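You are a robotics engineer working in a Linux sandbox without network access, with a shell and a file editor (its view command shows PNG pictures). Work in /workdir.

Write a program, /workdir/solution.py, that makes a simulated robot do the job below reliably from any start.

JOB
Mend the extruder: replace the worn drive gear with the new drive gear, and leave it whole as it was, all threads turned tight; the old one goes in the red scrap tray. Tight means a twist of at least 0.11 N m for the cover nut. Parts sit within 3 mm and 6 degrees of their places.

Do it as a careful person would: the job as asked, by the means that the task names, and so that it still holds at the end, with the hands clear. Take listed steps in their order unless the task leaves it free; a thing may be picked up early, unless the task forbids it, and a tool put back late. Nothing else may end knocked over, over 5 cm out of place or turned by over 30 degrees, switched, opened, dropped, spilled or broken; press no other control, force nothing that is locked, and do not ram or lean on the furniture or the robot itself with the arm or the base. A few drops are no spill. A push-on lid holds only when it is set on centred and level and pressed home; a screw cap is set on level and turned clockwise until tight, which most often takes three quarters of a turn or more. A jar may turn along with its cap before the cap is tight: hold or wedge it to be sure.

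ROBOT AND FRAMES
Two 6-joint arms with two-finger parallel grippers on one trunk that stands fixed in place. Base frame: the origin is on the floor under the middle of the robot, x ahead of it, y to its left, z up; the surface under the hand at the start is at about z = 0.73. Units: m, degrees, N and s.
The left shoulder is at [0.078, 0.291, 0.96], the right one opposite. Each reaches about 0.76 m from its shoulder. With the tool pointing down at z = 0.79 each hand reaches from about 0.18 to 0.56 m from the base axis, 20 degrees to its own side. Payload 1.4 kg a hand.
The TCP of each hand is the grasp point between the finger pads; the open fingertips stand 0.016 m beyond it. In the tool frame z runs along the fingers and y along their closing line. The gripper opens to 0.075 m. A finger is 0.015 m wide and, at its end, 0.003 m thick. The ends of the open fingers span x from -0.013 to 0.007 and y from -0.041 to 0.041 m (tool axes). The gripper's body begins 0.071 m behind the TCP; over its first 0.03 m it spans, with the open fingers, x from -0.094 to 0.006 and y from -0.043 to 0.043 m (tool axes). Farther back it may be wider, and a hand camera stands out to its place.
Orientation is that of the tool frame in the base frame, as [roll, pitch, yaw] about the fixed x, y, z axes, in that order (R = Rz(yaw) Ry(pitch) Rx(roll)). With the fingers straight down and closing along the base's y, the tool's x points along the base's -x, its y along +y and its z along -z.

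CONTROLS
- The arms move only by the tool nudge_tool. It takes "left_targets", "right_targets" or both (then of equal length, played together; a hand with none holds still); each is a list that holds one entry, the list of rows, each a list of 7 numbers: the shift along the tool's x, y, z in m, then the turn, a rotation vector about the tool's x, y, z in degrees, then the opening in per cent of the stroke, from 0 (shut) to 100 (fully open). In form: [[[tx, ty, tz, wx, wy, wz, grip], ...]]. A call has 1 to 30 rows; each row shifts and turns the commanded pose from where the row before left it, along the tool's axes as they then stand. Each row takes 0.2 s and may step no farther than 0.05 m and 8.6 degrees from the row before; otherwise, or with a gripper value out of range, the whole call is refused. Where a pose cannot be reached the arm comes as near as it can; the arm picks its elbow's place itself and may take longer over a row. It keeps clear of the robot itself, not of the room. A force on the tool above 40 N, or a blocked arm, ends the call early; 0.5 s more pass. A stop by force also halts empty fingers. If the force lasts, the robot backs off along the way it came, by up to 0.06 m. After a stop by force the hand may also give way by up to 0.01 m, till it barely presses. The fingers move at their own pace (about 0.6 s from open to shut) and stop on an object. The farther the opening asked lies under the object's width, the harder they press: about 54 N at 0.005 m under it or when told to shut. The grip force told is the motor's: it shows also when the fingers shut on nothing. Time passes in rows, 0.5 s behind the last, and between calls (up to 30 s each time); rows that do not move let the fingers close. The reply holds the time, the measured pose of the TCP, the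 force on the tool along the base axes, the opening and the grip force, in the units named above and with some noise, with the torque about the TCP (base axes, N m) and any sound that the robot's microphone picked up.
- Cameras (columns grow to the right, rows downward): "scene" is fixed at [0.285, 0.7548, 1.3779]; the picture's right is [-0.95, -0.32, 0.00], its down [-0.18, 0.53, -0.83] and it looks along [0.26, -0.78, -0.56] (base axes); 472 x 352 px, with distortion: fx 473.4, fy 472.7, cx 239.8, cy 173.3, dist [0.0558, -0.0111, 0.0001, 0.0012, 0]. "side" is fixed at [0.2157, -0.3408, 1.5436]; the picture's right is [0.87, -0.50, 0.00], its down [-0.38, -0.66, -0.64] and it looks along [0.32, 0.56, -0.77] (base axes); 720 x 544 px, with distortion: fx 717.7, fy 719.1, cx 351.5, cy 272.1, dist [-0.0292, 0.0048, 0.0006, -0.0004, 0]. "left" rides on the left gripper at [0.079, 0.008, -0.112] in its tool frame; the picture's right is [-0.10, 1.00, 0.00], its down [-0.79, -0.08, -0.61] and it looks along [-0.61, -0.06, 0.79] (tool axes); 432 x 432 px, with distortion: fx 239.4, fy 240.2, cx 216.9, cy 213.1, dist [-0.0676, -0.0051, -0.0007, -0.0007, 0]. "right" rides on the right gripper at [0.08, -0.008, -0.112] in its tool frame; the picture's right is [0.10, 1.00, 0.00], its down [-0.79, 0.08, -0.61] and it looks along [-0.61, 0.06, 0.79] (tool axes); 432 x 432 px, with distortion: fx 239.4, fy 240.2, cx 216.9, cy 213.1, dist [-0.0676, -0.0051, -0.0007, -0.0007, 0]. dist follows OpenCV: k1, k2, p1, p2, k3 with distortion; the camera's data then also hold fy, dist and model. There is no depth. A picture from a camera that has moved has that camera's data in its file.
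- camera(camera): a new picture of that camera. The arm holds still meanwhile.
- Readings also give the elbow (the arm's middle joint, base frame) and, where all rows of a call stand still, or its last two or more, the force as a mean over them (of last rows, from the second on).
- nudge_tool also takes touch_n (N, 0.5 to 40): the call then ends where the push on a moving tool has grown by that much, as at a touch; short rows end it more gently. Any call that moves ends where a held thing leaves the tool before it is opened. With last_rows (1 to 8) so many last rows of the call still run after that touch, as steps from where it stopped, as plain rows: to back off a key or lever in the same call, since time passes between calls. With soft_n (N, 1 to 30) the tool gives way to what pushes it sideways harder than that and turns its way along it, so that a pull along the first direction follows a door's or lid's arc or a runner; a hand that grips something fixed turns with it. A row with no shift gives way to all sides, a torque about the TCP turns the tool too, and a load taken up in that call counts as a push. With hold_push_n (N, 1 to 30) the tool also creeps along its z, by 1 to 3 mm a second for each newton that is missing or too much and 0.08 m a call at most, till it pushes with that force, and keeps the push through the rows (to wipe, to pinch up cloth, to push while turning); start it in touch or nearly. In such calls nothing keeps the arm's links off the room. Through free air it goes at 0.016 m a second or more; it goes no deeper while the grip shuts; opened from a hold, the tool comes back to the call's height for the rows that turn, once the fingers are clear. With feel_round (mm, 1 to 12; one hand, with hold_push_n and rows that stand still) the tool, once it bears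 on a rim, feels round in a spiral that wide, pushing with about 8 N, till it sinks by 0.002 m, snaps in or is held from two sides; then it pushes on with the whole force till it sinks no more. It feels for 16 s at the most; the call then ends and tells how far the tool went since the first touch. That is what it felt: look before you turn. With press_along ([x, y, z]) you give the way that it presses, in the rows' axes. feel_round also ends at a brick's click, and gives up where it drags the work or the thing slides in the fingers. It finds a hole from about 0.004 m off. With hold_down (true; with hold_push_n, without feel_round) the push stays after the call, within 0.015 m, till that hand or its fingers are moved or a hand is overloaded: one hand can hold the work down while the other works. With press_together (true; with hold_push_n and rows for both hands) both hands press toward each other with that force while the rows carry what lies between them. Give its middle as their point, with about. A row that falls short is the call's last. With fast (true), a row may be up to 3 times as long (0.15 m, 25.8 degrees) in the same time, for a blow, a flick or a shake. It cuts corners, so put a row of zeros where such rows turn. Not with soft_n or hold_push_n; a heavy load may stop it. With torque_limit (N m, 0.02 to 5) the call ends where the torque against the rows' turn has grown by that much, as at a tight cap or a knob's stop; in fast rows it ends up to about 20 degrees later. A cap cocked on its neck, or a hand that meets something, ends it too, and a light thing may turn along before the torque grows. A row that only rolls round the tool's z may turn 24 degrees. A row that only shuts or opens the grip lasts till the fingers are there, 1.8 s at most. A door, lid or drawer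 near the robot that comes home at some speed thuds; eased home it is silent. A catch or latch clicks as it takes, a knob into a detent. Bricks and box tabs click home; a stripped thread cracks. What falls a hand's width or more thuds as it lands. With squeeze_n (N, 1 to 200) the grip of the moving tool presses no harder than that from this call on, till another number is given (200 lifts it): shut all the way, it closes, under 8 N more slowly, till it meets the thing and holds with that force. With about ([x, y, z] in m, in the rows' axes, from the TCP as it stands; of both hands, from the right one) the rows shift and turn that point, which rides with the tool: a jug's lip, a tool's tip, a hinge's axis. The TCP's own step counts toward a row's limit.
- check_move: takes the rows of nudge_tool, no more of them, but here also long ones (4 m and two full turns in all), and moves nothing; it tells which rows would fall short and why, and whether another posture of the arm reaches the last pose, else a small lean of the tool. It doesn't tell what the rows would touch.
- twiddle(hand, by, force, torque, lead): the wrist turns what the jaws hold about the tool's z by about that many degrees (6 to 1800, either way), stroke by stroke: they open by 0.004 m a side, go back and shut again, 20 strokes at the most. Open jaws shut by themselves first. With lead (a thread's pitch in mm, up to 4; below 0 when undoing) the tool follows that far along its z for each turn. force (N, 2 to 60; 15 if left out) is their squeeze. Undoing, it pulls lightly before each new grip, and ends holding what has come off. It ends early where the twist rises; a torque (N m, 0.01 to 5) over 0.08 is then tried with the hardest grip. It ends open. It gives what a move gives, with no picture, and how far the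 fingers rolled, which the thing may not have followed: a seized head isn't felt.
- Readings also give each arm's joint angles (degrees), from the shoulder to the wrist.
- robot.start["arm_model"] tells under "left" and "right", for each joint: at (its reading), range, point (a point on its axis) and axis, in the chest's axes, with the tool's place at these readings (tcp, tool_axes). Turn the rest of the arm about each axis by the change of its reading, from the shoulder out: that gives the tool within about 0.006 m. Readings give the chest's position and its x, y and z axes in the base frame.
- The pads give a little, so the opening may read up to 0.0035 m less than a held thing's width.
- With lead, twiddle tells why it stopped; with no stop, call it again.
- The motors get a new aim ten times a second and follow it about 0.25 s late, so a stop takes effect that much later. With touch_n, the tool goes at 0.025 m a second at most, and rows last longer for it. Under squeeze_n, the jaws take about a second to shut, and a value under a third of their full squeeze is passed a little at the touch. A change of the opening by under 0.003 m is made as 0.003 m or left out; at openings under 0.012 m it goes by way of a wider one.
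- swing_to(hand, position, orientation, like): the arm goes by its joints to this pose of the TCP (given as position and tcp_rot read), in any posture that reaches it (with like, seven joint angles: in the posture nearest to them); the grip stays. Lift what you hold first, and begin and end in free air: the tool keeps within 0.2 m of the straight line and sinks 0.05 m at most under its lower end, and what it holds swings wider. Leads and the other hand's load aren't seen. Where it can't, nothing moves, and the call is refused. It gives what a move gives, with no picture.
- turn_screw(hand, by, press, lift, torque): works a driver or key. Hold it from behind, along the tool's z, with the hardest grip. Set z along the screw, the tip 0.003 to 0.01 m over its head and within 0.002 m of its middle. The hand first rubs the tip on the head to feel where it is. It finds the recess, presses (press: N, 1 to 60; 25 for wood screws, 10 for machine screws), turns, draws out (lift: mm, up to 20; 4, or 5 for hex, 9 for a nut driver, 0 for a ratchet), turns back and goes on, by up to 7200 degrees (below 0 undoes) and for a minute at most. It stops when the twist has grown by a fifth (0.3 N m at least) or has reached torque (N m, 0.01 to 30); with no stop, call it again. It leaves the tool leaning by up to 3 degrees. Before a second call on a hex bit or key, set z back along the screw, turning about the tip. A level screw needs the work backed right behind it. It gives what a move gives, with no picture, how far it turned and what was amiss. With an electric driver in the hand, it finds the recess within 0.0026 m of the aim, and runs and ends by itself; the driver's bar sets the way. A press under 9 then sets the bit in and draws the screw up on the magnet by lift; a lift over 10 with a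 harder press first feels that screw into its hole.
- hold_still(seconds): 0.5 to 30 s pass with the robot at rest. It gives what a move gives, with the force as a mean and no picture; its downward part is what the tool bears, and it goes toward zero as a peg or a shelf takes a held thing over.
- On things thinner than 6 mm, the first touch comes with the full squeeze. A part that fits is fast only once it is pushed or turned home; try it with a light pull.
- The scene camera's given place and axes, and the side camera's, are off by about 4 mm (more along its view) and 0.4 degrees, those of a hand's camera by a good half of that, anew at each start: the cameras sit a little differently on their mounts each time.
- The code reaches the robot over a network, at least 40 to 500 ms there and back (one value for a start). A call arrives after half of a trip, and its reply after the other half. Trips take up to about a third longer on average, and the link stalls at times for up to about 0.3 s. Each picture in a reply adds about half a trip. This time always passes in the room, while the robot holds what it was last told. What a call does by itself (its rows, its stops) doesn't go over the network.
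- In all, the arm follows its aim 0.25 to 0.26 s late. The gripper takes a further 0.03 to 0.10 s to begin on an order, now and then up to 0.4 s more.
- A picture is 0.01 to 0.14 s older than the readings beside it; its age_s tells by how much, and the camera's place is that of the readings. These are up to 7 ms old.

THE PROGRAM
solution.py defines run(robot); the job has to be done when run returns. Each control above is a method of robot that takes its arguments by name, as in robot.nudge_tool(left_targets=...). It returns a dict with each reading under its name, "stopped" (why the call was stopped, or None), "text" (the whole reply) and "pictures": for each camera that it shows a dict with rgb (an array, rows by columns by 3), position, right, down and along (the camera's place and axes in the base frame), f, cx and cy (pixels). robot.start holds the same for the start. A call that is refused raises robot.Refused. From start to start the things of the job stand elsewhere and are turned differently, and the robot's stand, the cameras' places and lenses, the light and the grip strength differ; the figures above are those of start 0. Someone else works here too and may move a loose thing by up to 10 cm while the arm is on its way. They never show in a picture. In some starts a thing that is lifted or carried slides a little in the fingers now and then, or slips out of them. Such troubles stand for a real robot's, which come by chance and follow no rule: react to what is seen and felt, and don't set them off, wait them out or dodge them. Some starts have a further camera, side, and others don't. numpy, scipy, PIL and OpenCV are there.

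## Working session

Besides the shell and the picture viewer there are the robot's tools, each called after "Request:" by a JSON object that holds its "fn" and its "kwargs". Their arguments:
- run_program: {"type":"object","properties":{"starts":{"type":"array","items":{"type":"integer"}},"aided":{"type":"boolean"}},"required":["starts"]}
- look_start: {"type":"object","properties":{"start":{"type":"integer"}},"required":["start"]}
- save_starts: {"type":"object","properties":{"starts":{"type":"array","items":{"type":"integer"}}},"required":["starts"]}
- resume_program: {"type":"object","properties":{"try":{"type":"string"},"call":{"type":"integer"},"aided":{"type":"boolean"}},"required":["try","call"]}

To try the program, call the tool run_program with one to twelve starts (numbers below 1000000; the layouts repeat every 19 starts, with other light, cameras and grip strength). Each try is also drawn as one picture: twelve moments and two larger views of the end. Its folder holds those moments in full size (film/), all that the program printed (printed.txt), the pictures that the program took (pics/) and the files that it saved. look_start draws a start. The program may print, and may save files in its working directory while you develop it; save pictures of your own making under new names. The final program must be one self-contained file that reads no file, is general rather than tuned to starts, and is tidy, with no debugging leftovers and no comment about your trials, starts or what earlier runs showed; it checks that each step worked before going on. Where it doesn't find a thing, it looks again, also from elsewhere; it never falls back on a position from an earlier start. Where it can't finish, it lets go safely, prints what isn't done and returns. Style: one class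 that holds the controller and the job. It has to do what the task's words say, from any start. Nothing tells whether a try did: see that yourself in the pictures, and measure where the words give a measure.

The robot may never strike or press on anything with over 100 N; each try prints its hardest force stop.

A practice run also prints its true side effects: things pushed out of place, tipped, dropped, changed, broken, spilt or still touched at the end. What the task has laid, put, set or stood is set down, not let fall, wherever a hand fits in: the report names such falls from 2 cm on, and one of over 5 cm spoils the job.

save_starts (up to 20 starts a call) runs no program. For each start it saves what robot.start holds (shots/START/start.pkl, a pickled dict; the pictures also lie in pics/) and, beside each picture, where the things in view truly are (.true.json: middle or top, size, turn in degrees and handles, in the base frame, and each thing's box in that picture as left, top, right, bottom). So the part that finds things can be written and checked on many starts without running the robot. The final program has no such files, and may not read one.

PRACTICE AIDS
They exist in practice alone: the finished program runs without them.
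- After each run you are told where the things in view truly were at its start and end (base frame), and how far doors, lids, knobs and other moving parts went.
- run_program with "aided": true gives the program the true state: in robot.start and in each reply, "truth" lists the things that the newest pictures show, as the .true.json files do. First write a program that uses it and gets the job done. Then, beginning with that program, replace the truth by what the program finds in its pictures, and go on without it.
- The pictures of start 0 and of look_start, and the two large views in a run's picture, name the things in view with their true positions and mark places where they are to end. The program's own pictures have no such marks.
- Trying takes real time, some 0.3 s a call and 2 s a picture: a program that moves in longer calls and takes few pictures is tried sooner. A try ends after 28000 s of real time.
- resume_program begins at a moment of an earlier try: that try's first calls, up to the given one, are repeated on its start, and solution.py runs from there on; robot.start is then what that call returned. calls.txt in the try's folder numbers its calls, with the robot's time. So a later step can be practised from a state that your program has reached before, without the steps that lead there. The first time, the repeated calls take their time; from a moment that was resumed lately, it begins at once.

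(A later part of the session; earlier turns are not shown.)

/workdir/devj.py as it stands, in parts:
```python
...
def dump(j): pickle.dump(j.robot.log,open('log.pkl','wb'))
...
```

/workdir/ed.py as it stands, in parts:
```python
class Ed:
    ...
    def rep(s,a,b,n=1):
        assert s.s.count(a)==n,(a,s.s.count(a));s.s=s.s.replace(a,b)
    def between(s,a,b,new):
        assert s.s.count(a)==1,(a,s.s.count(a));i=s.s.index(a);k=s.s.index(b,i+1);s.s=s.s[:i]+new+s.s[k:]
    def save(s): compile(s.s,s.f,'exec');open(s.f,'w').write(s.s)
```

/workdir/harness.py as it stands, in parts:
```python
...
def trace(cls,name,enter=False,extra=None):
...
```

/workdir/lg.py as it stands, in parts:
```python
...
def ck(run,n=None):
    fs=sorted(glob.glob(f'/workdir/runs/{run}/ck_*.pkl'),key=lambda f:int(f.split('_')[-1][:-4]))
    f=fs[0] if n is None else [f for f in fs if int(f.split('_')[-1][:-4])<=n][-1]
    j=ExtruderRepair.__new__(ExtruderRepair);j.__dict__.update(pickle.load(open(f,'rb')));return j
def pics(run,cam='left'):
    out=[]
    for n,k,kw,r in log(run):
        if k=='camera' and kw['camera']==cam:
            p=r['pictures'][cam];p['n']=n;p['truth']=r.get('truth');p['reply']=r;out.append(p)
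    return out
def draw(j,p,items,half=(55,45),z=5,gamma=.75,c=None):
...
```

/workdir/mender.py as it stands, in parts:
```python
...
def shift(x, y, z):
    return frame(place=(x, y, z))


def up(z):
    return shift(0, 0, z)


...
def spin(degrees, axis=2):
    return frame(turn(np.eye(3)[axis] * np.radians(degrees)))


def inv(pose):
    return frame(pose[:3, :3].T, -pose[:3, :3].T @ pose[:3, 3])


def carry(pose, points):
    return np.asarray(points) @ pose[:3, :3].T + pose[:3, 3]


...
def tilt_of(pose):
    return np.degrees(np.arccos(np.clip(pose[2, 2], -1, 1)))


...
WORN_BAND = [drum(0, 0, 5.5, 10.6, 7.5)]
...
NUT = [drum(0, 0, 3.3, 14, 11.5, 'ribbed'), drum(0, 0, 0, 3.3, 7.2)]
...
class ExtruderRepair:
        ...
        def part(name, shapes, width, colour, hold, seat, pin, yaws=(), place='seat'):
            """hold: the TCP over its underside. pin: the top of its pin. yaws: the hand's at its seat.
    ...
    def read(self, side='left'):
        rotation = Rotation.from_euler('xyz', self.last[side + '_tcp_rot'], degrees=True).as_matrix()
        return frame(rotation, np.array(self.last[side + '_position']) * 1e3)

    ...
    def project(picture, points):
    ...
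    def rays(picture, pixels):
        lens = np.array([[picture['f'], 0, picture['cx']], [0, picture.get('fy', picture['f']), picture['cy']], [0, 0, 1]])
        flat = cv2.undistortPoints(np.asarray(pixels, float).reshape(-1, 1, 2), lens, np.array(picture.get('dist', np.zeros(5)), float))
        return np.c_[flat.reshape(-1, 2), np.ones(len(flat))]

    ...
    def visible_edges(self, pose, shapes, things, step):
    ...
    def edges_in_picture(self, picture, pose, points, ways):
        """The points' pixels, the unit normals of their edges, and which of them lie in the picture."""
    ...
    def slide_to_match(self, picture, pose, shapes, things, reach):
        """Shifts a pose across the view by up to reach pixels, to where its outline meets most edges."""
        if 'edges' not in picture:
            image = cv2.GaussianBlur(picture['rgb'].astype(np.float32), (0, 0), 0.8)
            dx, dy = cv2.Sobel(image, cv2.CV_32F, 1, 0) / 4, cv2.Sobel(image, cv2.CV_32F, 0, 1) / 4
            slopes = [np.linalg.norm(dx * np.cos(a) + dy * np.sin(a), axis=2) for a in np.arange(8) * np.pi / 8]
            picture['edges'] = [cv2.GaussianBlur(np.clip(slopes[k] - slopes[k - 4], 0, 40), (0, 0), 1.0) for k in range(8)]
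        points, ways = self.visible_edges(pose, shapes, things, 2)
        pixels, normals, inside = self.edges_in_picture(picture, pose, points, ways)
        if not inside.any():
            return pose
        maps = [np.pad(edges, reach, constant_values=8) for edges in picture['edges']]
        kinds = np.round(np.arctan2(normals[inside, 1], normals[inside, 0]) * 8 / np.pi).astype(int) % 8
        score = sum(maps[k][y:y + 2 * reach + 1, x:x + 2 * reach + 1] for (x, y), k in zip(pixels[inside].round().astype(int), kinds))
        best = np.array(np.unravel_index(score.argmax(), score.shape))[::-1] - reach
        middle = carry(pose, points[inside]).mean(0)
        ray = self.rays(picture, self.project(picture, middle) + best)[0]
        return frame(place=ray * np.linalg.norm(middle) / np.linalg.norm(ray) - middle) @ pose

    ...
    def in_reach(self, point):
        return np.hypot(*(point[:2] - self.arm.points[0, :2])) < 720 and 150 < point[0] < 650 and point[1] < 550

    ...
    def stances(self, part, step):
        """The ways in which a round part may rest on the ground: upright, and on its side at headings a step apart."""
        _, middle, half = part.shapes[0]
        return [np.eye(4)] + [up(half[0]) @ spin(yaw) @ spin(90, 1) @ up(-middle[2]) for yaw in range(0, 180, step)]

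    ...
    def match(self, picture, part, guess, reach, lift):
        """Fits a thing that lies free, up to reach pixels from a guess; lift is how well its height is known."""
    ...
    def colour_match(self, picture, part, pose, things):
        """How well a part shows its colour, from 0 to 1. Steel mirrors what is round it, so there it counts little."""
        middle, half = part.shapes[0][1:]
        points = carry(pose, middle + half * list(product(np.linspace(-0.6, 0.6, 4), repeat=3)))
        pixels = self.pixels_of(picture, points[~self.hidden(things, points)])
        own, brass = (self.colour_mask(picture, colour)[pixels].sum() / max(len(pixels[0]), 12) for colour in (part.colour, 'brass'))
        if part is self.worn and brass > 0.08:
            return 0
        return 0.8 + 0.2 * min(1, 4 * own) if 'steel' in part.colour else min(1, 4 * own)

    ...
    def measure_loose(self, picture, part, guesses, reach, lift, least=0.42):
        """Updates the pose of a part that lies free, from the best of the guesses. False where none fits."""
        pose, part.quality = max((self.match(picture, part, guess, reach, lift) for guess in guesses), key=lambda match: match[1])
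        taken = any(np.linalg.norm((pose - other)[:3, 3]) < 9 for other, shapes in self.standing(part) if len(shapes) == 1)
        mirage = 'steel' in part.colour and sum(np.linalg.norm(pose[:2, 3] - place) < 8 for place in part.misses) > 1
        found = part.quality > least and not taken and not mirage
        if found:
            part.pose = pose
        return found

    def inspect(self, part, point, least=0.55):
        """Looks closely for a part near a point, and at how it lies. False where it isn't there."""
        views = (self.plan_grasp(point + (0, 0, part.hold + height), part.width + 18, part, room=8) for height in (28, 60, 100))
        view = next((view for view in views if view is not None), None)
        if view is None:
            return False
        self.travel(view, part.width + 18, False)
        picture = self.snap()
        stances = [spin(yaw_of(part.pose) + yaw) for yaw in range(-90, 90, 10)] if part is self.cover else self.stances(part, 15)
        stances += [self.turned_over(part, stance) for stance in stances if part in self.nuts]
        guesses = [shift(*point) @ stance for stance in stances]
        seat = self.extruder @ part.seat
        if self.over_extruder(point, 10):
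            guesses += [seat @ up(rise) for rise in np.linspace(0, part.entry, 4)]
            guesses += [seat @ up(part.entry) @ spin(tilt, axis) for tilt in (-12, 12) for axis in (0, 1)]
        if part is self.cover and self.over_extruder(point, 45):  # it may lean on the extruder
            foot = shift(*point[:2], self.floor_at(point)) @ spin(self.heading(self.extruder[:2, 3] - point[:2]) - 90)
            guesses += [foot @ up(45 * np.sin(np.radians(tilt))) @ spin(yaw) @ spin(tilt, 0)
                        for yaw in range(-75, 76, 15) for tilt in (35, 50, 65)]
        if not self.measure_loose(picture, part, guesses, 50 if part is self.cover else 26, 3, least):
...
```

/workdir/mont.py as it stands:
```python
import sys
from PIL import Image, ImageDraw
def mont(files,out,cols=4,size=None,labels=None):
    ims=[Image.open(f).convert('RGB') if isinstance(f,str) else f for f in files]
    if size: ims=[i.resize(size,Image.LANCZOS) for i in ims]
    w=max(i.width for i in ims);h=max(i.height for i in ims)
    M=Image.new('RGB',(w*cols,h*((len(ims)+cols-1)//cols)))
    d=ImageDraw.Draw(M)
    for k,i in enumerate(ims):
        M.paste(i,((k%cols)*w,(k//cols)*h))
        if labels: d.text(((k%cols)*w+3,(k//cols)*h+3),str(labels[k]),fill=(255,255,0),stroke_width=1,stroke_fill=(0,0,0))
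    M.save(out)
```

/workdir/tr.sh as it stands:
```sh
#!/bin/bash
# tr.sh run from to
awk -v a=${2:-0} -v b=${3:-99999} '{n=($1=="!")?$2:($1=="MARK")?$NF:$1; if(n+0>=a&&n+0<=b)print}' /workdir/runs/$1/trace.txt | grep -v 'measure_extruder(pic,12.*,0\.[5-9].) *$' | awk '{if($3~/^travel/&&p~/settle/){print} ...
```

View /workdir/pics/v.png

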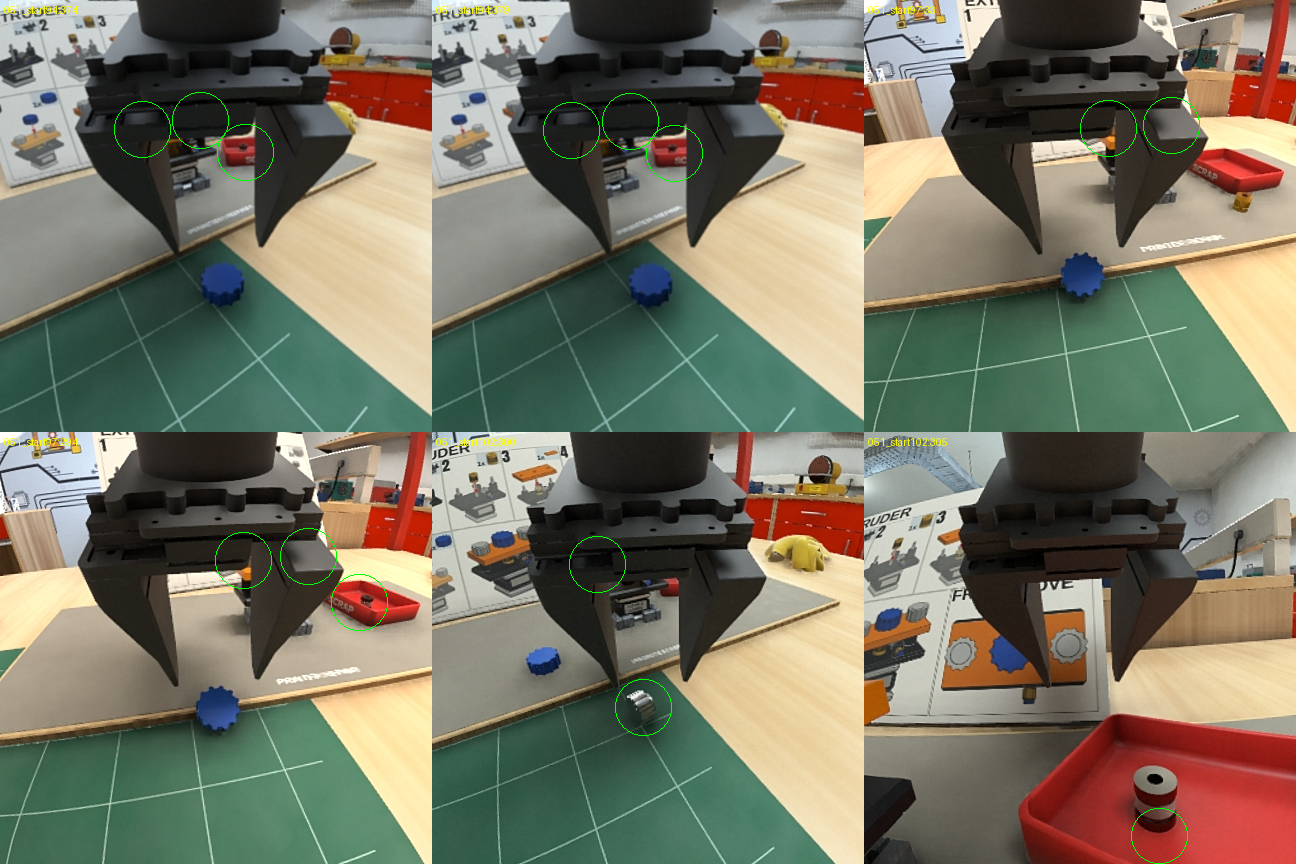

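```bash
cd /workdir; cat > a1.py <<'EOF'
from lg import *
import sys
run,n='051_start94',374
j=ck(run,n);P={p['n']:p for p in pics(run)}
ims=[]
for n in (374,379,383):
    p=P[n];part=j.wheel;j.holding=None;part.place='lost'
    pt=np.array([367.9,129.3,734.7])
    pose,q=j.match(p,part,shift(*pt),26,3)
    print(n,pose[:3,3],q,j.colour_match(p,part,inv(p['eye'])@pose,p['hand']))
    ims.append(draw(j,p,[(inv(p['eye'])@pose,part.shapes,'lime')],half=(40,40),z=5))
    for lift in (3,6):
      for dz in (-6,-3,0,3,6):
        pose,q=j.match(p,part,shift(*pt)@up(dz),26,lift);print('   ',lift,dz,pose[:3,3],round(q,2))
m=Image.new('RGB',(1200,400))
for k,i in enumerate(ims): m.paste(i,(400*k,0))
m.save('pics/v.png')
EOF
export OMP_NUM_THREADS=1 OPENBLAS_NUM_THREADS=1; python3 a1.py
```

```text
374 [365.37 132.33 734.55] 0.31451612903225806 1
    3 -6 [368.26 127.41 728.6 ] 0.92
    3 -3 [368.38 127.37 728.47] 0.91
    3 0 [365.37 132.33 734.55] 0.31
    3 3 [360.51 134.15 738.13] 0.43
    3 6 [378.27 100.57 741.37] 0.0
    6 -6 [368.48 127.29 728.33] 0.93
    6 -3 [368.46 127.31 728.37] 0.9
    6 0 [365.78 131.84 733.55] 0.29
    6 3 [360.36 134.28 738.36] 0.43
    6 6 [377.05 101.39 742.48] 0.0
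379 [366.25 131.65 733.02] 0.3467741935483871 1
    3 -6 [368.8  129.44 729.2 ] 0.33
    3 -3 [367.2  130.88 731.45] 0.38
    3 0 [366.25 131.65 733.02] 0.35
    3 3 [362.65 134.8  737.12] 0.29
    3 6 [378.36 100.37 741.22] 0.0
    6 -6 [367.95 130.27 730.52] 0.33
    6 -3 [367.16 130.9  731.51] 0.38
    6 0 [366.7  131.33 732.36] 0.34
    6 3 [361.68 135.73 739.2 ] 0.28
    6 6 [377.11 101.2  742.37] 0.0
383 [367.47 128.15 730.12] 0.7073170731707317 1
    3 -6 [368.9  126.87 727.92] 0.88
    3 -3 [367.31 128.87 730.56] 0.46
    3 0 [367.47 128.15 730.12] 0.71
    3 3 [362.09 134.39 736.95] 0.3
    3 6 [381.14 100.83 739.93] 0.0
    6 -6 [368.93 126.83 727.86] 0.87
    6 -3 [367.41 128.93 730.47] 0.44
    6 0 [368.09 127.63 729.21] 0.75
    6 3 [362.44 134.13 736.38] 0.29
    6 6 [374.47 105.55 745.84] 0.0
```

View /workdir/pics/v.png

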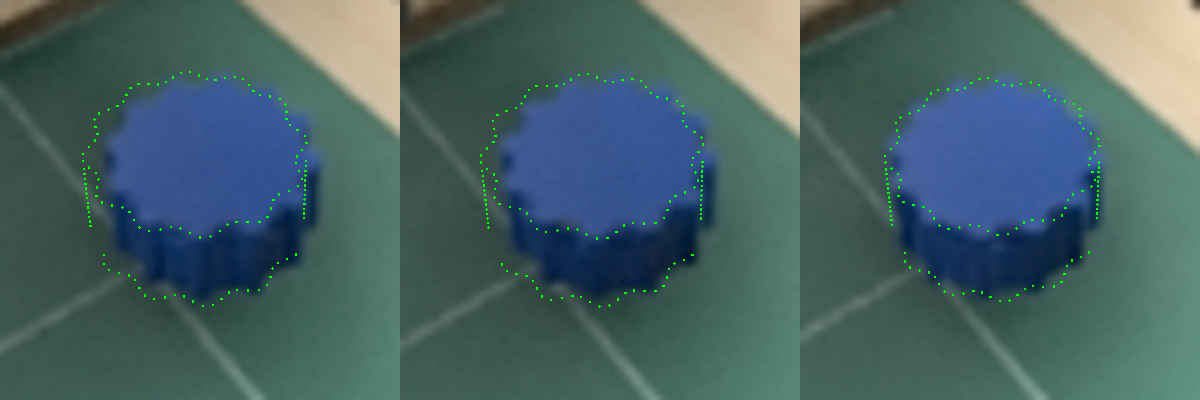

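```bash
cd /workdir; nproc; cat > a2.py <<'EOF'
"collects the logged inspect pictures"
from lg import *
import re,os
NAMES={'feed wheel':'feed wheel','cover':'extruder cover','worn gear':'worn drive gear','new gear':'new drive gear'}
cases=[]
for d in sorted(glob.glob('runs/*/trace.txt')):
    run=d.split('/')[1]
    if int(run[:3])<30 or not os.path.exists(f'runs/{run}/ck_0.pkl'): continue
    L=open(d).read().split('\n');items=[];pt=None
    for l in L:
        m=re.match(r'\s*(\d+)\s+\d+\s+inspect\(([a-z 12]+),\[([^\]]*)\](?:,([\d.]+))?\)$',l)
        if m: pt=(m[2],np.array(m[3].split(),float),float(m[4] or .55))
        m=re.match(r'\s*(\d+)\s+\d+\s+measure_loose\(pic,([a-z 12]+),(26|50),3,([\d.]+)\) -> (\w+)',l)
        if m and pt and pt[0]==m[2]: items.append((int(m[1]),*pt,m[5]=='True'))
    if not items: continue
    try: P={p['n']:p for p in pics(run)}
    except Exception as e: print(run,e);continue
    for n,name,pt,least,ok in items:
        p=P.get(n)
        if p is None or p['truth'] is None or name=='cover': continue
        T=[t for t in p['truth'] if t['name']==NAMES.get(name,'cover nut') and 'centre' in t]
        cases.append(dict(run=run,n=n,name=name,pt=pt,least=least,ok=ok,truth=[(np.array(t['centre'])*1e3,t['tilt']) for t in T],
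            pic={k:v for k,v in p.items() if k not in('reply','fits','truth')}))
print(len(cases),{k:sum(c['name']==k for c in cases) for k in set(c['name'] for c in cases)})
pickle.dump(cases,open('a2.pkl','wb'))
EOF
export OMP_NUM_THREADS=1 OPENBLAS_NUM_THREADS=1; time python3 a2.py; cat ed.py
```

```text
2
416 {'feed wheel': 70, 'worn gear': 86, 'cover nut 2': 62, 'new gear': 119, 'cover nut 1': 79}
class Ed:
    def __init__(s,f='/workdir/mender.py'): s.f=f;s.s=open(f).read()
    def rep(s,a,b,n=1):
        assert s.s.count(a)==n,(a,s.s.count(a));s.s=s.s.replace(a,b)
    def between(s,a,b,new):
        assert s.s.count(a)==1,(a,s.s.count(a));i=s.s.index(a);k=s.s.index(b,i+1);s.s=s.s[:i]+new+s.s[k:]
    def save(s): compile(s.s,s.f,'exec');open(s.f,'w').write(s.s)
real	0m8.397s
user	0m5.653s
sys	0m2.617s
```

```bash
cd /workdir; cat > a3.py <<'EOF'
"replays the logged inspections"
from lg import *
import sys,time,importlib
from multiprocessing import Pool
cases=pickle.load(open('a2.pkl','rb'))
M=importlib.import_module(sys.argv[1])
def one(c):
    j=ck(c['run'],c['n']-1);j.__class__=M.ExtruderRepair
    if not hasattr(j,'lean'): j.lean=20;j.knobs=[*j.nuts,j.wheel]
    for p in j.nuts:
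        if len(p.shapes)==1: p.shapes=NUT
    if len(j.worn.shapes)==3: j.worn.shapes=j.worn.shapes+WORN_BAND
    part=[p for p in j.parts if p.name==c['name']][0]
    for p in j.parts: p.misses=[]
    part.place='lost';j.holding=None
    j.plan_grasp=lambda *a,**k:np.eye(4);j.travel=lambda *a,**k:None;j.snap=lambda:dict(c['pic'])
    t=time.process_time();ok=j.inspect(part,c['pt'],c['least']);t=time.process_time()-t
    near=min([np.hypot(*(x-c['pt'])[:2]) for x,_ in c['truth']]+[999])
    err=tl=999
    if ok:
        mid=carry(part.pose,part.shapes[0][1])
        for x,tilt in c['truth']:
            if np.hypot(*(x-mid)[:2])<err: err=np.hypot(*(x-mid)[:2]);tl=abs(min(tilt,180-tilt)-min(tilt_of(part.pose),180-tilt_of(part.pose)))
    return ok,near,err,tl,part.quality,t
with Pool(2) as P: R=P.map(one,cases,4)
pickle.dump(R,open(f'a3_{sys.argv[1]}.pkl','wb'))
for kind in('feed wheel','cover nut','worn gear','new gear'):
    I=[(c,r) for c,r in zip(cases,R) if c['name'].startswith(kind)]
    good=[1 for c,r in I if r[0] and r[2]<9 and r[3]<20]
    miss=[f"{c['run'][:3]}s{c['run'][9:]}:{c['n']}({r[1]:.0f},q{r[4]:.2f})" for c,r in I if not r[0] and r[1]<16]
    bad=[f"{c['run'][:3]}s{c['run'][9:]}:{c['n']}(e{r[2]:.0f},t{r[3]:.0f},q{r[4]:.2f})" for c,r in I if r[0] and not(r[2]<9 and r[3]<20)]
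    print(kind,len(I),'good',len(good),'cpu %.1f'%np.mean([r[5] for c,r in I]),'\n  miss',len(miss),*miss,'\n  bad',len(bad),*bad)
EOF
export OMP_NUM_THREADS=1 OPENBLAS_NUM_THREADS=1; time python3 a3.py mender_v051
```

```text
feed wheel 70 good 43 cpu 1.0 
  miss 12 051s94:374(2,q0.41) 051s94:379(2,q0.41) 051s94:383(5,q0.40) 051s97:28(7,q0.26) 051s97:33(11,q0.48) 051s97:37(9,q0.40) 051s97:294(8,q0.45) 051s97:299(9,q0.46) 051s97:313(8,q0.45) 051s97:318(10,q0.46) 051s97:322(9,q0.40) 051s97:330(1,q0.30) 
  bad 7 039s59:285(e12,t0,q0.94) 040s51:28(e13,t0,q0.94) 047s84:28(e16,t0,q0.91) 047s86:480(e13,t0,q0.91) 051s101:317(e13,t0,q0.90) 051s97:41(e9,t57,q0.50) 051s97:303(e11,t59,q0.46)
cover nut 141 good 67 cpu 2.0 
  miss 18 034s14:184(3,q0.54) 034s14:188(3,q0.49) 034s14:192(13,q0.86) 039s50:270(11,q0.47) 039s50:275(6,q0.47) 039s50:281(12,q0.38) 039s55:202(6,q0.49) 039s55:298(6,q0.50) 039s55:373(6,q0.49) 039s55:510(1,q0.53) 039s57:95(2,q0.43) 039s57:394(5,q0.44) 039s60:302(1,q0.50) 040s51:191(9,q0.52) 047s82:94(10,q0.52) 047s86:335(9,q0.47) 051s102:300(9,q0.53) 051s91:263(5,q0.49) 
  bad 22 034s28:65(e20,t0,q0.69) 034s28:91(e17,t0,q0.72) 034s31:87(e14,t0,q0.86) 034s31:91(e15,t0,q0.86) 039s50:213(e11,t0,q0.86) 039s50:233(e10,t0,q0.74) 039s50:250(e11,t0,q0.86) 039s59:179(e15,t0,q0.76) 040s51:186(e10,t0,q0.60) 040s51:199(e38,t90,q0.49) 040s62:87(e11,t0,q0.73) 040s66:59(e9,t0,q0.73) 047s80:63(e14,t0,q0.63) 047s85:65(e11,t0,q0.80) 047s85:97(e12,t0,q0.82) 047s85:219(e10,t0,q0.88) 047s85:237(e10,t0,q0.67) 047s85:253(e10,t0,q0.86) 047s88:301(e11,t0,q0.75) 051s101:203(e10,t0,q0.81) 051s102:305(e224,t90,q0.64) 051s93:99(e9,t0,q0.85)
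worn gear 86 good 16 cpu 0.5 
  miss 3 051s98:123(11,q0.45) 051s98:130(14,q0.38) 051s98:155(14,q0.42) 
  bad 5 040s50:132(e13,t0,q0.73) 040s50:136(e12,t0,q0.74) 047s87:128(e14,t0,q0.76) 047s88:135(e10,t0,q0.79) 051s98:144(e17,t13,q0.58)
new gear 119 good 54 cpu 0.4 
  miss 2 039s51:183(6,q0.34) 039s56:155(16,q0.43) 
  bad 44 034s19:132(e11,t0,q0.97) 034s25:159(e10,t1,q0.92) 034s25:175(e10,t0,q0.94) 034s28:146(e19,t0,q0.94) 034s31:140(e15,t0,q0.92) 034s31:159(e12,t0,q0.98) 034s35:156(e13,t0,q0.97) 035s20:136(e11,t0,q0.90) 035s27:139(e14,t0,q0.98) 035s28:137(e9,t0,q0.93) 035s30:129(e16,t0,q0.95) 035s31:129(e14,t0,q0.95) 035s31:145(e13,t0,q0.96) 039s50:137(e11,t1,q0.87) 039s50:153(e9,t0,q0.96) 039s54:134(e11,t0,q0.97) 039s57:142(e9,t0,q0.95) 039s59:128(e10,t0,q0.98) 040s50:163(e12,t1,q0.90) 040s51:136(e12,t0,q0.95) 040s58:138(e9,t0,q0.98) 040s63:148(e10,t0,q0.89) 040s63:166(e12,t0,q0.97) 040s65:138(e14,t0,q0.98) 040s65:149(e15,t0,q0.98) 047s79:132(e9,t0,q0.93) 047s80:133(e12,t0,q0.89) 047s80:149(e11,t0,q0.94) 047s82:144(e10,t0,q0.90) 047s82:164(e10,t0,q0.96) 047s84:138(e17,t0,q0.97) 047s86:136(e10,t0,q0.95) 047s87:155(e27,t0,q0.91) 047s87:166(e15,t0,q0.89) 047s88:154(e14,t0,q0.90) 047s88:171(e15,t1,q0.95) 047s88:188(e12,t0,q0.92) 051s101:139(e11,t0,q0.93) 051s101:156(e12,t0,q0.98) 051s92:136(e10,t0,q0.95) 051s95:131(e11,t0,q0.92) 051s95:142(e10,t0,q0.97) 051s96:127(e11,t0,q0.96) 051s97:145(e9,t0,q0.98)
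real	3m53.265s
user	7m33.042s
sys	0m5.459s
```

```bash
cd /workdir; python3 - <<'EOF'
from lg import *
p=pics('051_start102')[-3]
print(p['truth'][:3])
EOF
```

```text
[{'name': 'new drive gear', 'centre': [0.525, 0.13, 0.791], 'size': [0.015, 0.015, 0.016], 'yaw': -159.0, 'tilt': 0, 'foot_top_z': [0.783, 0.799]}, {'name': 'extruder cover', 'centre': [0.525, 0.131, 0.804], 'size': [0.09, 0.044, 0.008], 'yaw': -91.0, 'tilt': 0, 'foot_top_z': [0.8, 0.808]}, {'name': 'cover nut', 'centre': [0.526, 0.165, 0.815], 'size': [0.023, 0.023, 0.014], 'yaw': -123.0, 'tilt': 0, 'foot_top_z': [0.808, 0.822]}]
```

```bash
cd /workdir; cp mender.py mB.py; python3 - <<'EOF'
from ed import Ed
e=Ed('/workdir/mB.py')
e.rep('''        pose, part.quality = max((self.match(picture, part, guess, reach, lift) for guess in guesses), key=lambda match: match[1])
''','''        pose, part.quality = max((self.match(picture, part, guess, reach, lift) for guess in guesses), key=lambda match: match[1])
        if 0.25 < part.quality < 0.7 and part is not self.cover:  # at another height, or another turn of its ribs, it may fit better
            for guess, phase in product([up(z * lift) @ pose for z in (-2, 0, 2)], (0, 15) if part in self.knobs else (0,)):
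                other, quality = self.match(picture, part, guess @ spin(phase), 8, lift)
                if quality > part.quality + 0.08:
                    pose, part.quality = other @ spin(-phase), quality
''')
e.rep("found = part.quality > least and not taken and not mirage","found = part.quality > least and self.in_reach(pose[:3, 3]) and not taken and not mirage")
e.save()
EOF
sed -i 's/r\[2\]<9 and r\[3\]<20/r[2]<28 and r[3]<20/g; s/r\[1\]<16/r[1]<18/' a3.py
export OMP_NUM_THREADS=1 OPENBLAS_NUM_THREADS=1; time python3 a3.py mB
```

```text
feed wheel 70 good 49 cpu 1.3 
  miss 11 051s94:374(2,q0.41) 051s94:379(2,q0.41) 051s94:383(5,q0.40) 051s97:28(7,q0.26) 051s97:33(11,q0.48) 051s97:37(9,q0.40) 051s97:294(8,q0.45) 051s97:299(9,q0.46) 051s97:313(8,q0.45) 051s97:318(10,q0.46) 051s97:322(9,q0.40) 
  bad 3 051s97:41(e9,t57,q0.50) 051s97:303(e11,t59,q0.46) 051s97:330(e9,t59,q0.44)
cover nut 141 good 89 cpu 2.7 
  miss 16 034s14:184(3,q0.54) 034s14:188(3,q0.49) 034s14:192(13,q0.86) 039s50:270(11,q0.47) 039s50:275(6,q0.47) 039s50:281(12,q0.38) 039s55:298(6,q0.50) 039s55:373(6,q0.49) 039s55:510(1,q0.53) 039s57:95(2,q0.43) 039s57:394(5,q0.44) 039s60:302(1,q0.50) 040s51:191(9,q0.52) 047s82:94(10,q0.52) 047s86:335(9,q0.47) 051s91:263(5,q0.49) 
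  bad 1 040s51:199(e38,t90,q0.49)
worn gear 86 good 24 cpu 0.6 
  miss 3 051s98:123(11,q0.45) 051s98:155(14,q0.42) 051s98:179(16,q0.41) 
  bad 0
new gear 119 good 98 cpu 0.5 
  miss 3 039s51:183(6,q0.34) 039s53:170(16,q0.49) 039s56:155(16,q0.43) 
  bad 0
real	5m1.861s
user	9m34.147s
sys	0m5.800s
```

```bash
cd /workdir; cat > a4.py <<'EOF'
"draws the best fit of chosen inspections"
from lg import *
import sys,importlib
cases=pickle.load(open('a2.pkl','rb'));M=importlib.import_module(sys.argv[1]);ims=[]
for key in sys.argv[2].split():
    r,n=key.split(':');c=[c for c in cases if c['n']==int(n) and c['run']==r.replace('s','_start')][0]
    j=ck(c['run'],c['n']-1);j.__class__=M.ExtruderRepair
    if not hasattr(j,'lean'): j.lean=20;j.knobs=[*j.nuts,j.wheel]
    for p in j.nuts:
        if len(p.shapes)==1: p.shapes=NUT
    if len(j.worn.shapes)==3: j.worn.shapes=j.worn.shapes+WORN_BAND
    part=[p for p in j.parts if p.name==c['name']][0]
    for p in j.parts: p.misses=[]
    part.place='lost';j.holding=None;pic=dict(c['pic'])
    j.plan_grasp=lambda *a,**k:np.eye(4);j.travel=lambda *a,**k:None;j.snap=lambda:pic
    ok=j.inspect(part,c['pt'],0.01)
    x,tilt=min(c['truth'],key=lambda t:np.hypot(*(t[0]-c['pt'])[:2]))
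    im=draw(j,pic,[(inv(pic['eye'])@part.pose,part.shapes,'lime')],half=(40,40),z=4,c=j.project(pic,carry(inv(pic['eye']),x)))
    ImageDraw.Draw(im).text((4,4),f'{key} q{part.quality:.2f} t{tilt_of(part.pose):.0f} true t{tilt:.0f} z{x[2]:.0f}',fill='yellow');ims.append(im)
m=Image.new('RGB',(320*4,320*((len(ims)+3)//4)))
for k,i in enumerate(ims): m.paste(i,(k%4*320,k//4*320))
m.save('pics/v.png')
EOF
export OMP_NUM_THREADS=1 OPENBLAS_NUM_THREADS=1; python3 a4.py mB "034s14:184 039s50:270 039s50:281 039s55:298 039s55:510 039s57:95 039s57:394 039s60:302 040s51:191 047s82:94 047s86:335 051s91:263 051s98:123 051s98:155 039s51:183 039s56:155"
```

```text
(no output)
```

View /workdir/pics/v.png

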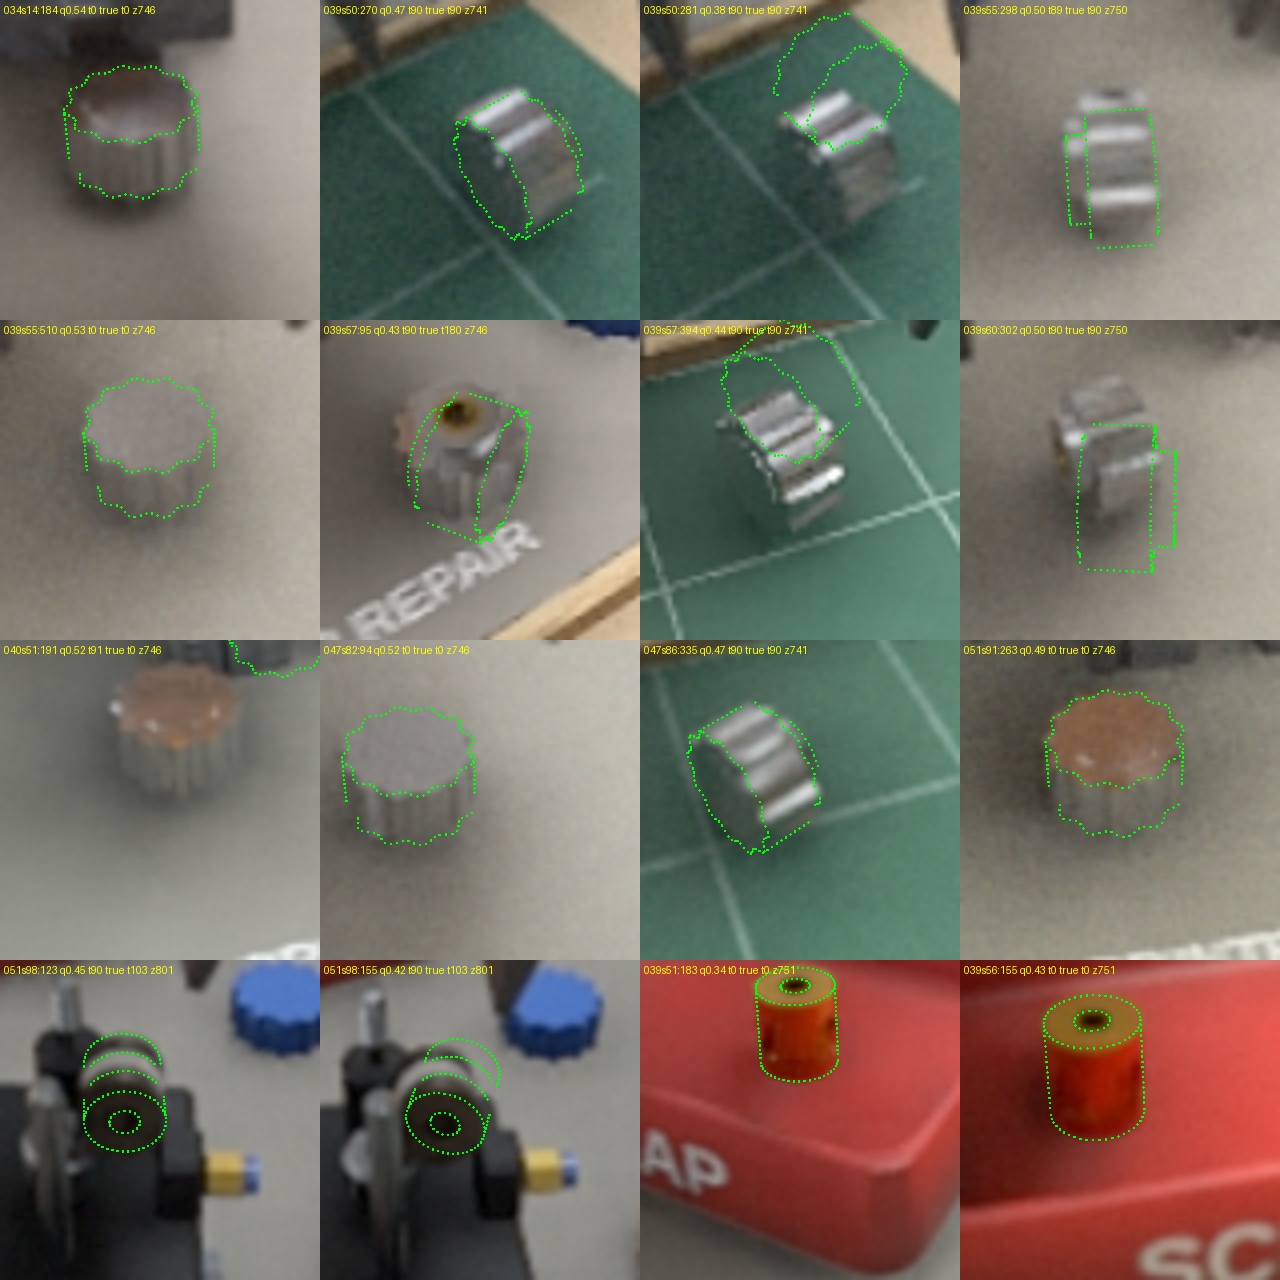

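```bash
cd /workdir; python3 - <<'EOF'
from ed import Ed
import shutil
for v in 'CD':
    shutil.copy('mender.py',f'm{v}.py');e=Ed(f'/workdir/m{v}.py')
    if v=='C':
        e.between('''        points, ways = self.visible_edges(pose, shapes, things, 2)
''','''        ray = self.rays(picture, self.project(picture, middle) + best)[0]''','''        maps, options = [np.pad(edges, reach, constant_values=8) for edges in picture['edges']], []
        for turned in (pose @ spin(phase) for phase in ((0, 10, 20) if shapes[0][0] == 'ribbed' else (0,))):
            points, ways = self.visible_edges(turned, shapes, things, 2)
            pixels, normals, inside = self.edges_in_picture(picture, turned, points, ways)
            if not inside.any():
                return pose
            kinds = np.round(np.arctan2(normals[inside, 1], normals[inside, 0]) * 8 / np.pi).astype(int) % 8
            score = sum(maps[k][y:y + 2 * reach + 1, x:x + 2 * reach + 1] for (x, y), k in zip(pixels[inside].round().astype(int), kinds))
            best = np.array(np.unravel_index(score.argmax(), score.shape))[::-1] - reach
            options.append((score.max() / len(kinds), best, carry(turned, points[inside]).mean(0)))
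        _, best, middle = max(options, key=lambda option: option[0])
''')
    else:
        e.rep('''        points, ways = self.visible_edges(pose, shapes, things, 2)
''','''        smooth = [('drum', middle, half * (0.93, 0.93, 1)) if kind == 'ribbed' else (kind, middle, half) for kind, middle, half in shapes]
        points, ways = self.visible_edges(pose, smooth, things, 2 if smooth[0][0] == shapes[0][0] else 1.2)
''')
    e.rep("found = part.quality > least and not taken and not mirage","found = part.quality > least and self.in_reach(pose[:3, 3]) and not taken and not mirage")
    e.rep("else min(1, 4 * own)","else min(1, 7 * own)")
    e.rep('''        guesses = [shift(*point) @ stance for stance in stances]
''','''        guesses = [shift(*point) @ stance for stance in stances + [up(z) @ stances[0] for z in (-5, 5)]]
''')
    e.save()
EOF
sed -i "s/^cases=pickle.load(open('a2.pkl','rb'))$/cases=[c for c in pickle.load(open('a2.pkl','rb')) if len(sys.argv)<3 or c['name'][:4] in sys.argv[2]]/" a3.py
export OMP_NUM_THREADS=1 OPENBLAS_NUM_THREADS=1; time python3 a3.py mC feed,cove 2>&1 | head -6; python3 a3.py mD feed,cove 2>&1 | head -6
```

```text
numpy/_core/fromnumeric.py:3860: RuntimeWarning: Mean of empty slice.
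  return _methods._mean(a, axis=axis, dtype=dtype,
numpy/_core/_methods.py:144: RuntimeWarning: invalid value encountered in scalar divide
  ret = ret.dtype.type(ret / rcount)
feed wheel 70 good 52 cpu 1.3 
  miss 9 051s97:28(7,q0.33) 051s97:33(11,q0.48) 051s97:37(9,q0.44) 051s97:294(8,q0.45) 051s97:299(9,q0.47) 051s97:313(8,q0.46) 051s97:318(10,q0.46) 051s97:322(9,q0.40) 051s97:330(1,q0.33) 
numpy/_core/fromnumeric.py:3860: RuntimeWarning: Mean of empty slice.
  return _methods._mean(a, axis=axis, dtype=dtype,
numpy/_core/_methods.py:144: RuntimeWarning: invalid value encountered in scalar divide
  ret = ret.dtype.type(ret / rcount)
feed wheel 70 good 53 cpu 1.3 
  miss 8 051s97:28(7,q0.31) 051s97:33(11,q0.48) 051s97:37(9,q0.44) 051s97:294(8,q0.43) 051s97:299(9,q0.46) 051s97:313(8,q0.44) 051s97:318(10,q0.45) 051s97:330(1,q0.31) 
real	4m58.518s
user	7m27.668s
sys	0m3.421s
```

```bash
cd /workdir; cat > a5.py <<'EOF'
import pickle,sys,numpy as np
allc=pickle.load(open('a2.pkl','rb'));key=lambda c:f"{c['run'][:3]}s{c['run'][9:]}:{c['n']}"
res={}
for v in sys.argv[1:]:
    R=pickle.load(open(f'a3_{v}.pkl','rb'));cs=allc if len(R)==len(allc) else [c for c in allc if c['name'][:4] in 'feed,cove']
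    res[v]={key(c):r for c,r in zip(cs,R)}
for kind in('feed','cove'):
    cs=[c for c in allc if c['name'][:4]==kind]
    for v in res:
        R=[res[v][key(c)] for c in cs]
        pres=[r for r in R if r[1]<18];ab=[r for r in R if r[1]>45]
        print(kind,v,'good',sum(r[0] and r[2]<28 and r[3]<20 for r in R),'bad',[(key(c),round(r[4],2)) for c,r in zip(cs,R) if r[0] and not(r[2]<28 and r[3]<20)],'q present %.3f'%np.mean([r[4] for r in pres]),'absent %.3f'%np.mean([r[4] for r in ab]),len(pres),len(ab))
vs=list(res)
for c in allc:
    if c['name'][:4] in 'feed,cove':
        q=[res[v][key(c)][4] for v in vs]
        if np.ptp(q)>0.1: print(key(c),c['name'],'near %.0f'%res[vs[0]][key(c)][1],np.round(q,2))
EOF
python3 a5.py mender_v051 mB mC mD
```

```text
feed mender_v051 good 48 bad [('051s97:41', np.float64(0.5)), ('051s97:303', np.float64(0.46))] q present 0.815 absent 0.000 61 4
feed mB good 49 bad [('051s97:41', np.float64(0.5)), ('051s97:303', np.float64(0.46)), ('051s97:330', np.float64(0.44))] q present 0.817 absent 0.000 61 4
feed mC good 52 bad [('051s97:41', np.float64(0.5)), ('051s97:303', np.float64(0.46))] q present 0.847 absent 0.000 61 4
feed mD good 53 bad [('051s97:41', np.float64(0.45)), ('051s97:303', np.float64(0.45)), ('051s97:322', np.float64(0.42))] q present 0.845 absent 0.000 61 4
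cove mender_v051 good 87 bad [('040s51:199', np.float64(0.49)), ('051s102:305', np.float64(0.64))] q present 0.713 absent 0.327 103 24
cove mB good 89 bad [('040s51:199', np.float64(0.49))] q present 0.715 absent 0.340 103 24
cove mC good 90 bad [('039s55:303', np.float64(0.55)), ('040s51:199', np.float64(0.62))] q present 0.722 absent 0.332 103 24
cove mD good 93 bad [('034s14:188', np.float64(0.55)), ('039s60:100', np.float64(0.6)), ('040s51:191', np.float64(0.56)), ('040s51:199', np.float64(0.55))] q present 0.728 absent 0.329 103 24
034s14:179 cover nut 1 near 51 [0.34 0.46 0.34 0.34]
034s14:184 cover nut 1 near 3 [0.54 0.54 0.76 0.74]
039s50:270 cover nut 1 near 11 [0.47 0.47 0.37 0.45]
039s55:303 cover nut 1 near 70 [0.42 0.42 0.55 0.52]
039s57:95 cover nut 2 near 2 [0.43 0.43 0.82 0.82]
039s57:289 cover nut 1 near 6 [0.77 0.77 0.54 0.62]
039s57:394 cover nut 2 near 5 [0.44 0.44 0.57 0.55]
039s57:497 feed wheel near 23 [0.45 0.45 0.52 0.56]
039s60:100 cover nut 2 near 77 [0.55 0.55 0.5  0.6 ]
039s60:302 cover nut 2 near 1 [0.5  0.5  0.47 0.64]
040s51:199 cover nut 1 near 11 [0.49 0.49 0.62 0.55]
047s81:30 feed wheel near 21 [0.46 0.98 0.95 0.96]
047s86:93 cover nut 2 near 44 [0.29 0.39 0.3  0.29]
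047s86:294 cover nut 2 near 35 [0.33 0.53 0.33 0.33]
051s102:92 cover nut 2 near 54 [0.29 0.4  0.33 0.31]
051s102:300 cover nut 2 near 9 [0.53 0.67 0.39 0.64]
051s102:305 cover nut 2 near 174 [0.64 0.72 0.64 0.55]
051s91:263 cover nut 2 near 5 [0.49 0.49 0.68 0.68]
051s94:374 feed wheel near 2 [0.41 0.41 0.9  0.91]
051s94:379 feed wheel near 2 [0.41 0.41 0.89 0.89]
051s94:383 feed wheel near 5 [0.4  0.4  0.88 0.89]
051s97:330 feed wheel near 1 [0.3  0.44 0.33 0.31]
```

```bash
cd /workdir; W=230 ./tr.sh 051_start98 143 160 | sed -f F.sed | cut -c1-200 | head -34; W=230 ./tr.sh 051_start93 122 175 | sed -f F.sed | cut -c1-170 | grep "spot_steel\|measure_loose" | head -24
```

```text
 143 476 travel(<-17.2 -24.6 36.5 y-67 t22>,33,False) -> <-16.0 -24.8 40.3 y-67 t22> w32.7 g0 
 144 476 measure_loose(pic,worn gear,26,3,0.48) -> True [526.4 46.4 793. ]<-6.3 -42.4 -11.9 y87 t87> q0.69 TRUE [516. 59. 801.] y14 t103 
 144 476 upside_down(pic,worn gear) -> False 
 144 476 inspect(worn gear,[516.6 52.5 787.4],0.48) -> True 
 144 476 scrap(worn gear)
 144 476 fetch(worn gear)
 144 476 pick_up(worn gear,[526.4 46.4 803.2],[-92.9 -2.9 87.1 177.1])
 145 483 travel(<-5.6 -30.5 26.7 y-93 t22>,23,True) -> <-6.2 -31.7 26.0 y-94 t22> w22.8 g0 
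 146 483 measure_loose(pic,worn gear,24,3,0.42) -> False [526.4 46.4 793. ]<-6.3 -42.4 -11.9 y87 t87> q0.40 TRUE [516. 59. 801.] y14 t103 
 146 483 find(worn gear)
 146 483 inspect(worn gear,[526.4 46.4 787.4])
 147 488 travel(<-9.8 -34.5 36.5 y1 t22>,33,False) -> <-9.8 -33.5 39.1 y1 t22> w32.7 g0 
 148 488 measure_loose(pic,worn gear,26,3,0.55) -> False [526.4 46.4 793. ]<-6.3 -42.4 -11.9 y87 t87> q0.51 TRUE [516. 59. 801.] y14 t103 
 148 488 inspect(worn gear,[526.4 46.4 787.4]) -> False 
 149 491 travel(<-9.8 -33.5 72.0 y1 t22>,75,False) -> <-10.6 -32.8 67.8 y1 t22> w74.9 g0 
 150 495 travel(<-30.0 -128.1 95.6 y-39 t30>,75,False) -> <-31.3 -127.5 93.5 y-38 t30> w74.9 g0 
 151 495 spot_tray(pic) -> tray [ 570.6 -100.9 743.4][98.5 77.4]
 151 495 sees_scrap(pic) -> False 
 152 499 travel(<-73.9 5.2 95.6 y21 t0>,75,False) -> <-72.0 5.9 94.4 y21 t0> w74.9 g0 
 153 499 spot_steel(pic,worn gear) -> ([529.8 62.9 787.4],[623.1 473.9 734.4],[362.6 300.8 734.4]) 
 153 499 inspect(worn gear,[529.8 62.9 787.4],0.55)
 154 519 travel(<-2.4 -13.9 36.5 y-87 t22>,33,False) -> <-1.2 -14.5 40.7 y-87 t22> w33.1 g0 
 155 519 measure_loose(pic,worn gear,26,3,0.55) -> False [526.4 46.4 793. ]<-6.3 -42.4 -11.9 y87 t87> q0.39 TRUE [516. 59. 801.] y14 t103 
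 155 519 inspect(worn gear,[529.8 62.9 787.4],0.55) -> False 
 155 519 inspect(worn gear,[623.1 473.9 734.4],0.55)
 156 526 travel(<90.4 390.7 -16.5 y17 t26>,33,False) -> <90.7 390.0 -12.2 y16 t26> w33.1 g0 
 157 526 measure_loose(pic,worn gear,26,3,0.55) -> False [526.4 46.4 793. ]<-6.3 -42.4 -11.9 y87 t87> q0.42
 157 526 inspect(worn gear,[623.1 473.9 734.4],0.55) -> False 
 157 526 inspect(worn gear,[362.6 300.8 734.4],0.55)
 158 532 travel(<-171.0 221.6 -16.5 y-0 t22>,33,False) -> <-171.2 220.7 -14.4 y-0 t22> w33.1 g0 
 159 532 measure_loose(pic,worn gear,26,3,0.55) -> False [526.4 46.4 793. ]<-6.3 -42.4 -11.9 y87 t87> q0.33 TRUE [516. 59. 801.] y14 t103 
 159 532 inspect(worn gear,[362.6 300.8 734.4],0.55) -> False 
 160 538 travel(<27.1 32.7 95.6 y-79 t30>,75,False) -> <26.2 33.0 101.3 y-79 t30> w74.9 g0 
 124 409 measure_loose(pic,worn gear,26,3,0.55) -> False [520.4 31.9 865.5]<-3.7 -53.1 55.2 y16 t2> q0.31
 129 421 spot_steel(pic,worn gear) -> ([523.8 29.5 741.4],[524.8 51.4 785.4],[521.1 69.5 785.4],[422.7 52.8 741.4],[665.5 165.2 732.4],[598.5 479.2 732.4]) 
 131 440 measure_loose(pic,worn gear,26,3,0.48) -> False [520.4 31.9 865.5]<-3.7 -53.1 55.2 y16 t2> q0.00
 133 444 measure_loose(pic,worn gear,26,3,0.55) -> False [520.4 31.9 865.5]<-3.7 -53.1 55.2 y16 t2> q0.33
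 135 448 measure_loose(pic,worn gear,26,3,0.55) -> False [520.4 31.9 865.5]<-3.7 -53.1 55.2 y16 t2> q0.37
 137 452 spot_steel(pic,worn gear) -> ([422.5 -23.2 741.4],[426.7 67.8 741.4],[ 419.4 -111.3 732.4],[544.5 -86.5 745.4],[425.1 119.7 741.4],[ 420.2 -145.6 732.4]) 
 139 470 measure_loose(pic,worn gear,26,3,0.55) -> False [520.4 31.9 865.5]<-3.7 -53.1 55.2 y16 t2> q0.37 TRUE [522. 22. 747.] y-57 t0 
 141 476 measure_loose(pic,worn gear,26,3,0.55) -> False [520.4 31.9 865.5]<-3.7 -53.1 55.2 y16 t2> q0.30 TRUE [522. 22. 747.] y-57 t0 
 143 482 measure_loose(pic,worn gear,26,3,0.55) -> False [520.4 31.9 865.5]<-3.7 -53.1 55.2 y16 t2> q0.39 TRUE [522. 22. 747.] y-57 t0 
 145 487 spot_steel(pic,worn gear) -> () 
 147 503 spot_steel(pic,worn gear) -> ([522.4 28.7 741.4],[518. 68.5 785.4],[606.6 126.4 741.4],[537.9 32.6 741.4],[529.2 49.8 785.4]) 
 149 523 measure_loose(pic,worn gear,26,3,0.41) -> False [520.4 31.9 865.5]<-3.7 -53.1 55.2 y16 t2> q0.00
 151 527 measure_loose(pic,worn gear,26,3,0.48) -> False [520.4 31.9 865.5]<-3.7 -53.1 55.2 y16 t2> q0.37
 153 533 measure_loose(pic,worn gear,26,3,0.55) -> False [520.4 31.9 865.5]<-3.7 -53.1 55.2 y16 t2> q0.25
 154 533 spot_steel(pic,worn gear) -> ([ 476.6 -187.3 741.4],[406.2 -88.6 732.4],[ 339.3 -152. 732.4],[180.9 -27.6 732.4],[ 327.1 -163.3 732.4],[ 481.9 -139.5 741.4]) 
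 156 548 measure_loose(pic,worn gear,26,3,0.55) -> False [520.4 31.9 865.5]<-3.7 -53.1 55.2 y16 t2> q0.26 TRUE [522. 22. 747.] y-57 t0 
 158 554 measure_loose(pic,worn gear,26,3,0.55) -> False [520.4 31.9 865.5]<-3.7 -53.1 55.2 y16 t2> q0.45 TRUE [522. 22. 747.] y-57 t0 
 160 559 measure_loose(pic,worn gear,26,3,0.55) -> False [520.4 31.9 865.5]<-3.7 -53.1 55.2 y16 t2> q0.26 TRUE [522. 22. 747.] y-57 t0 
 161 559 spot_steel(pic,worn gear) -> ([422.8 122. 741.4],[425. 88.5 741.4],[163.2 68.6 732.4],[421.3 235.8 741.4],[163.2 257.2 732.4],[156.7 -29. 732.4]) 
 163 596 measure_loose(pic,worn gear,26,3,0.55) -> False [520.4 31.9 865.5]<-3.7 -53.1 55.2 y16 t2> q0.35 TRUE [522. 22. 747.] y-57 t0 
 165 601 measure_loose(pic,worn gear,26,3,0.55) -> False [520.4 31.9 865.5]<-3.7 -53.1 55.2 y16 t2> q0.38 TRUE [522. 22. 747.] y-57 t0 
```

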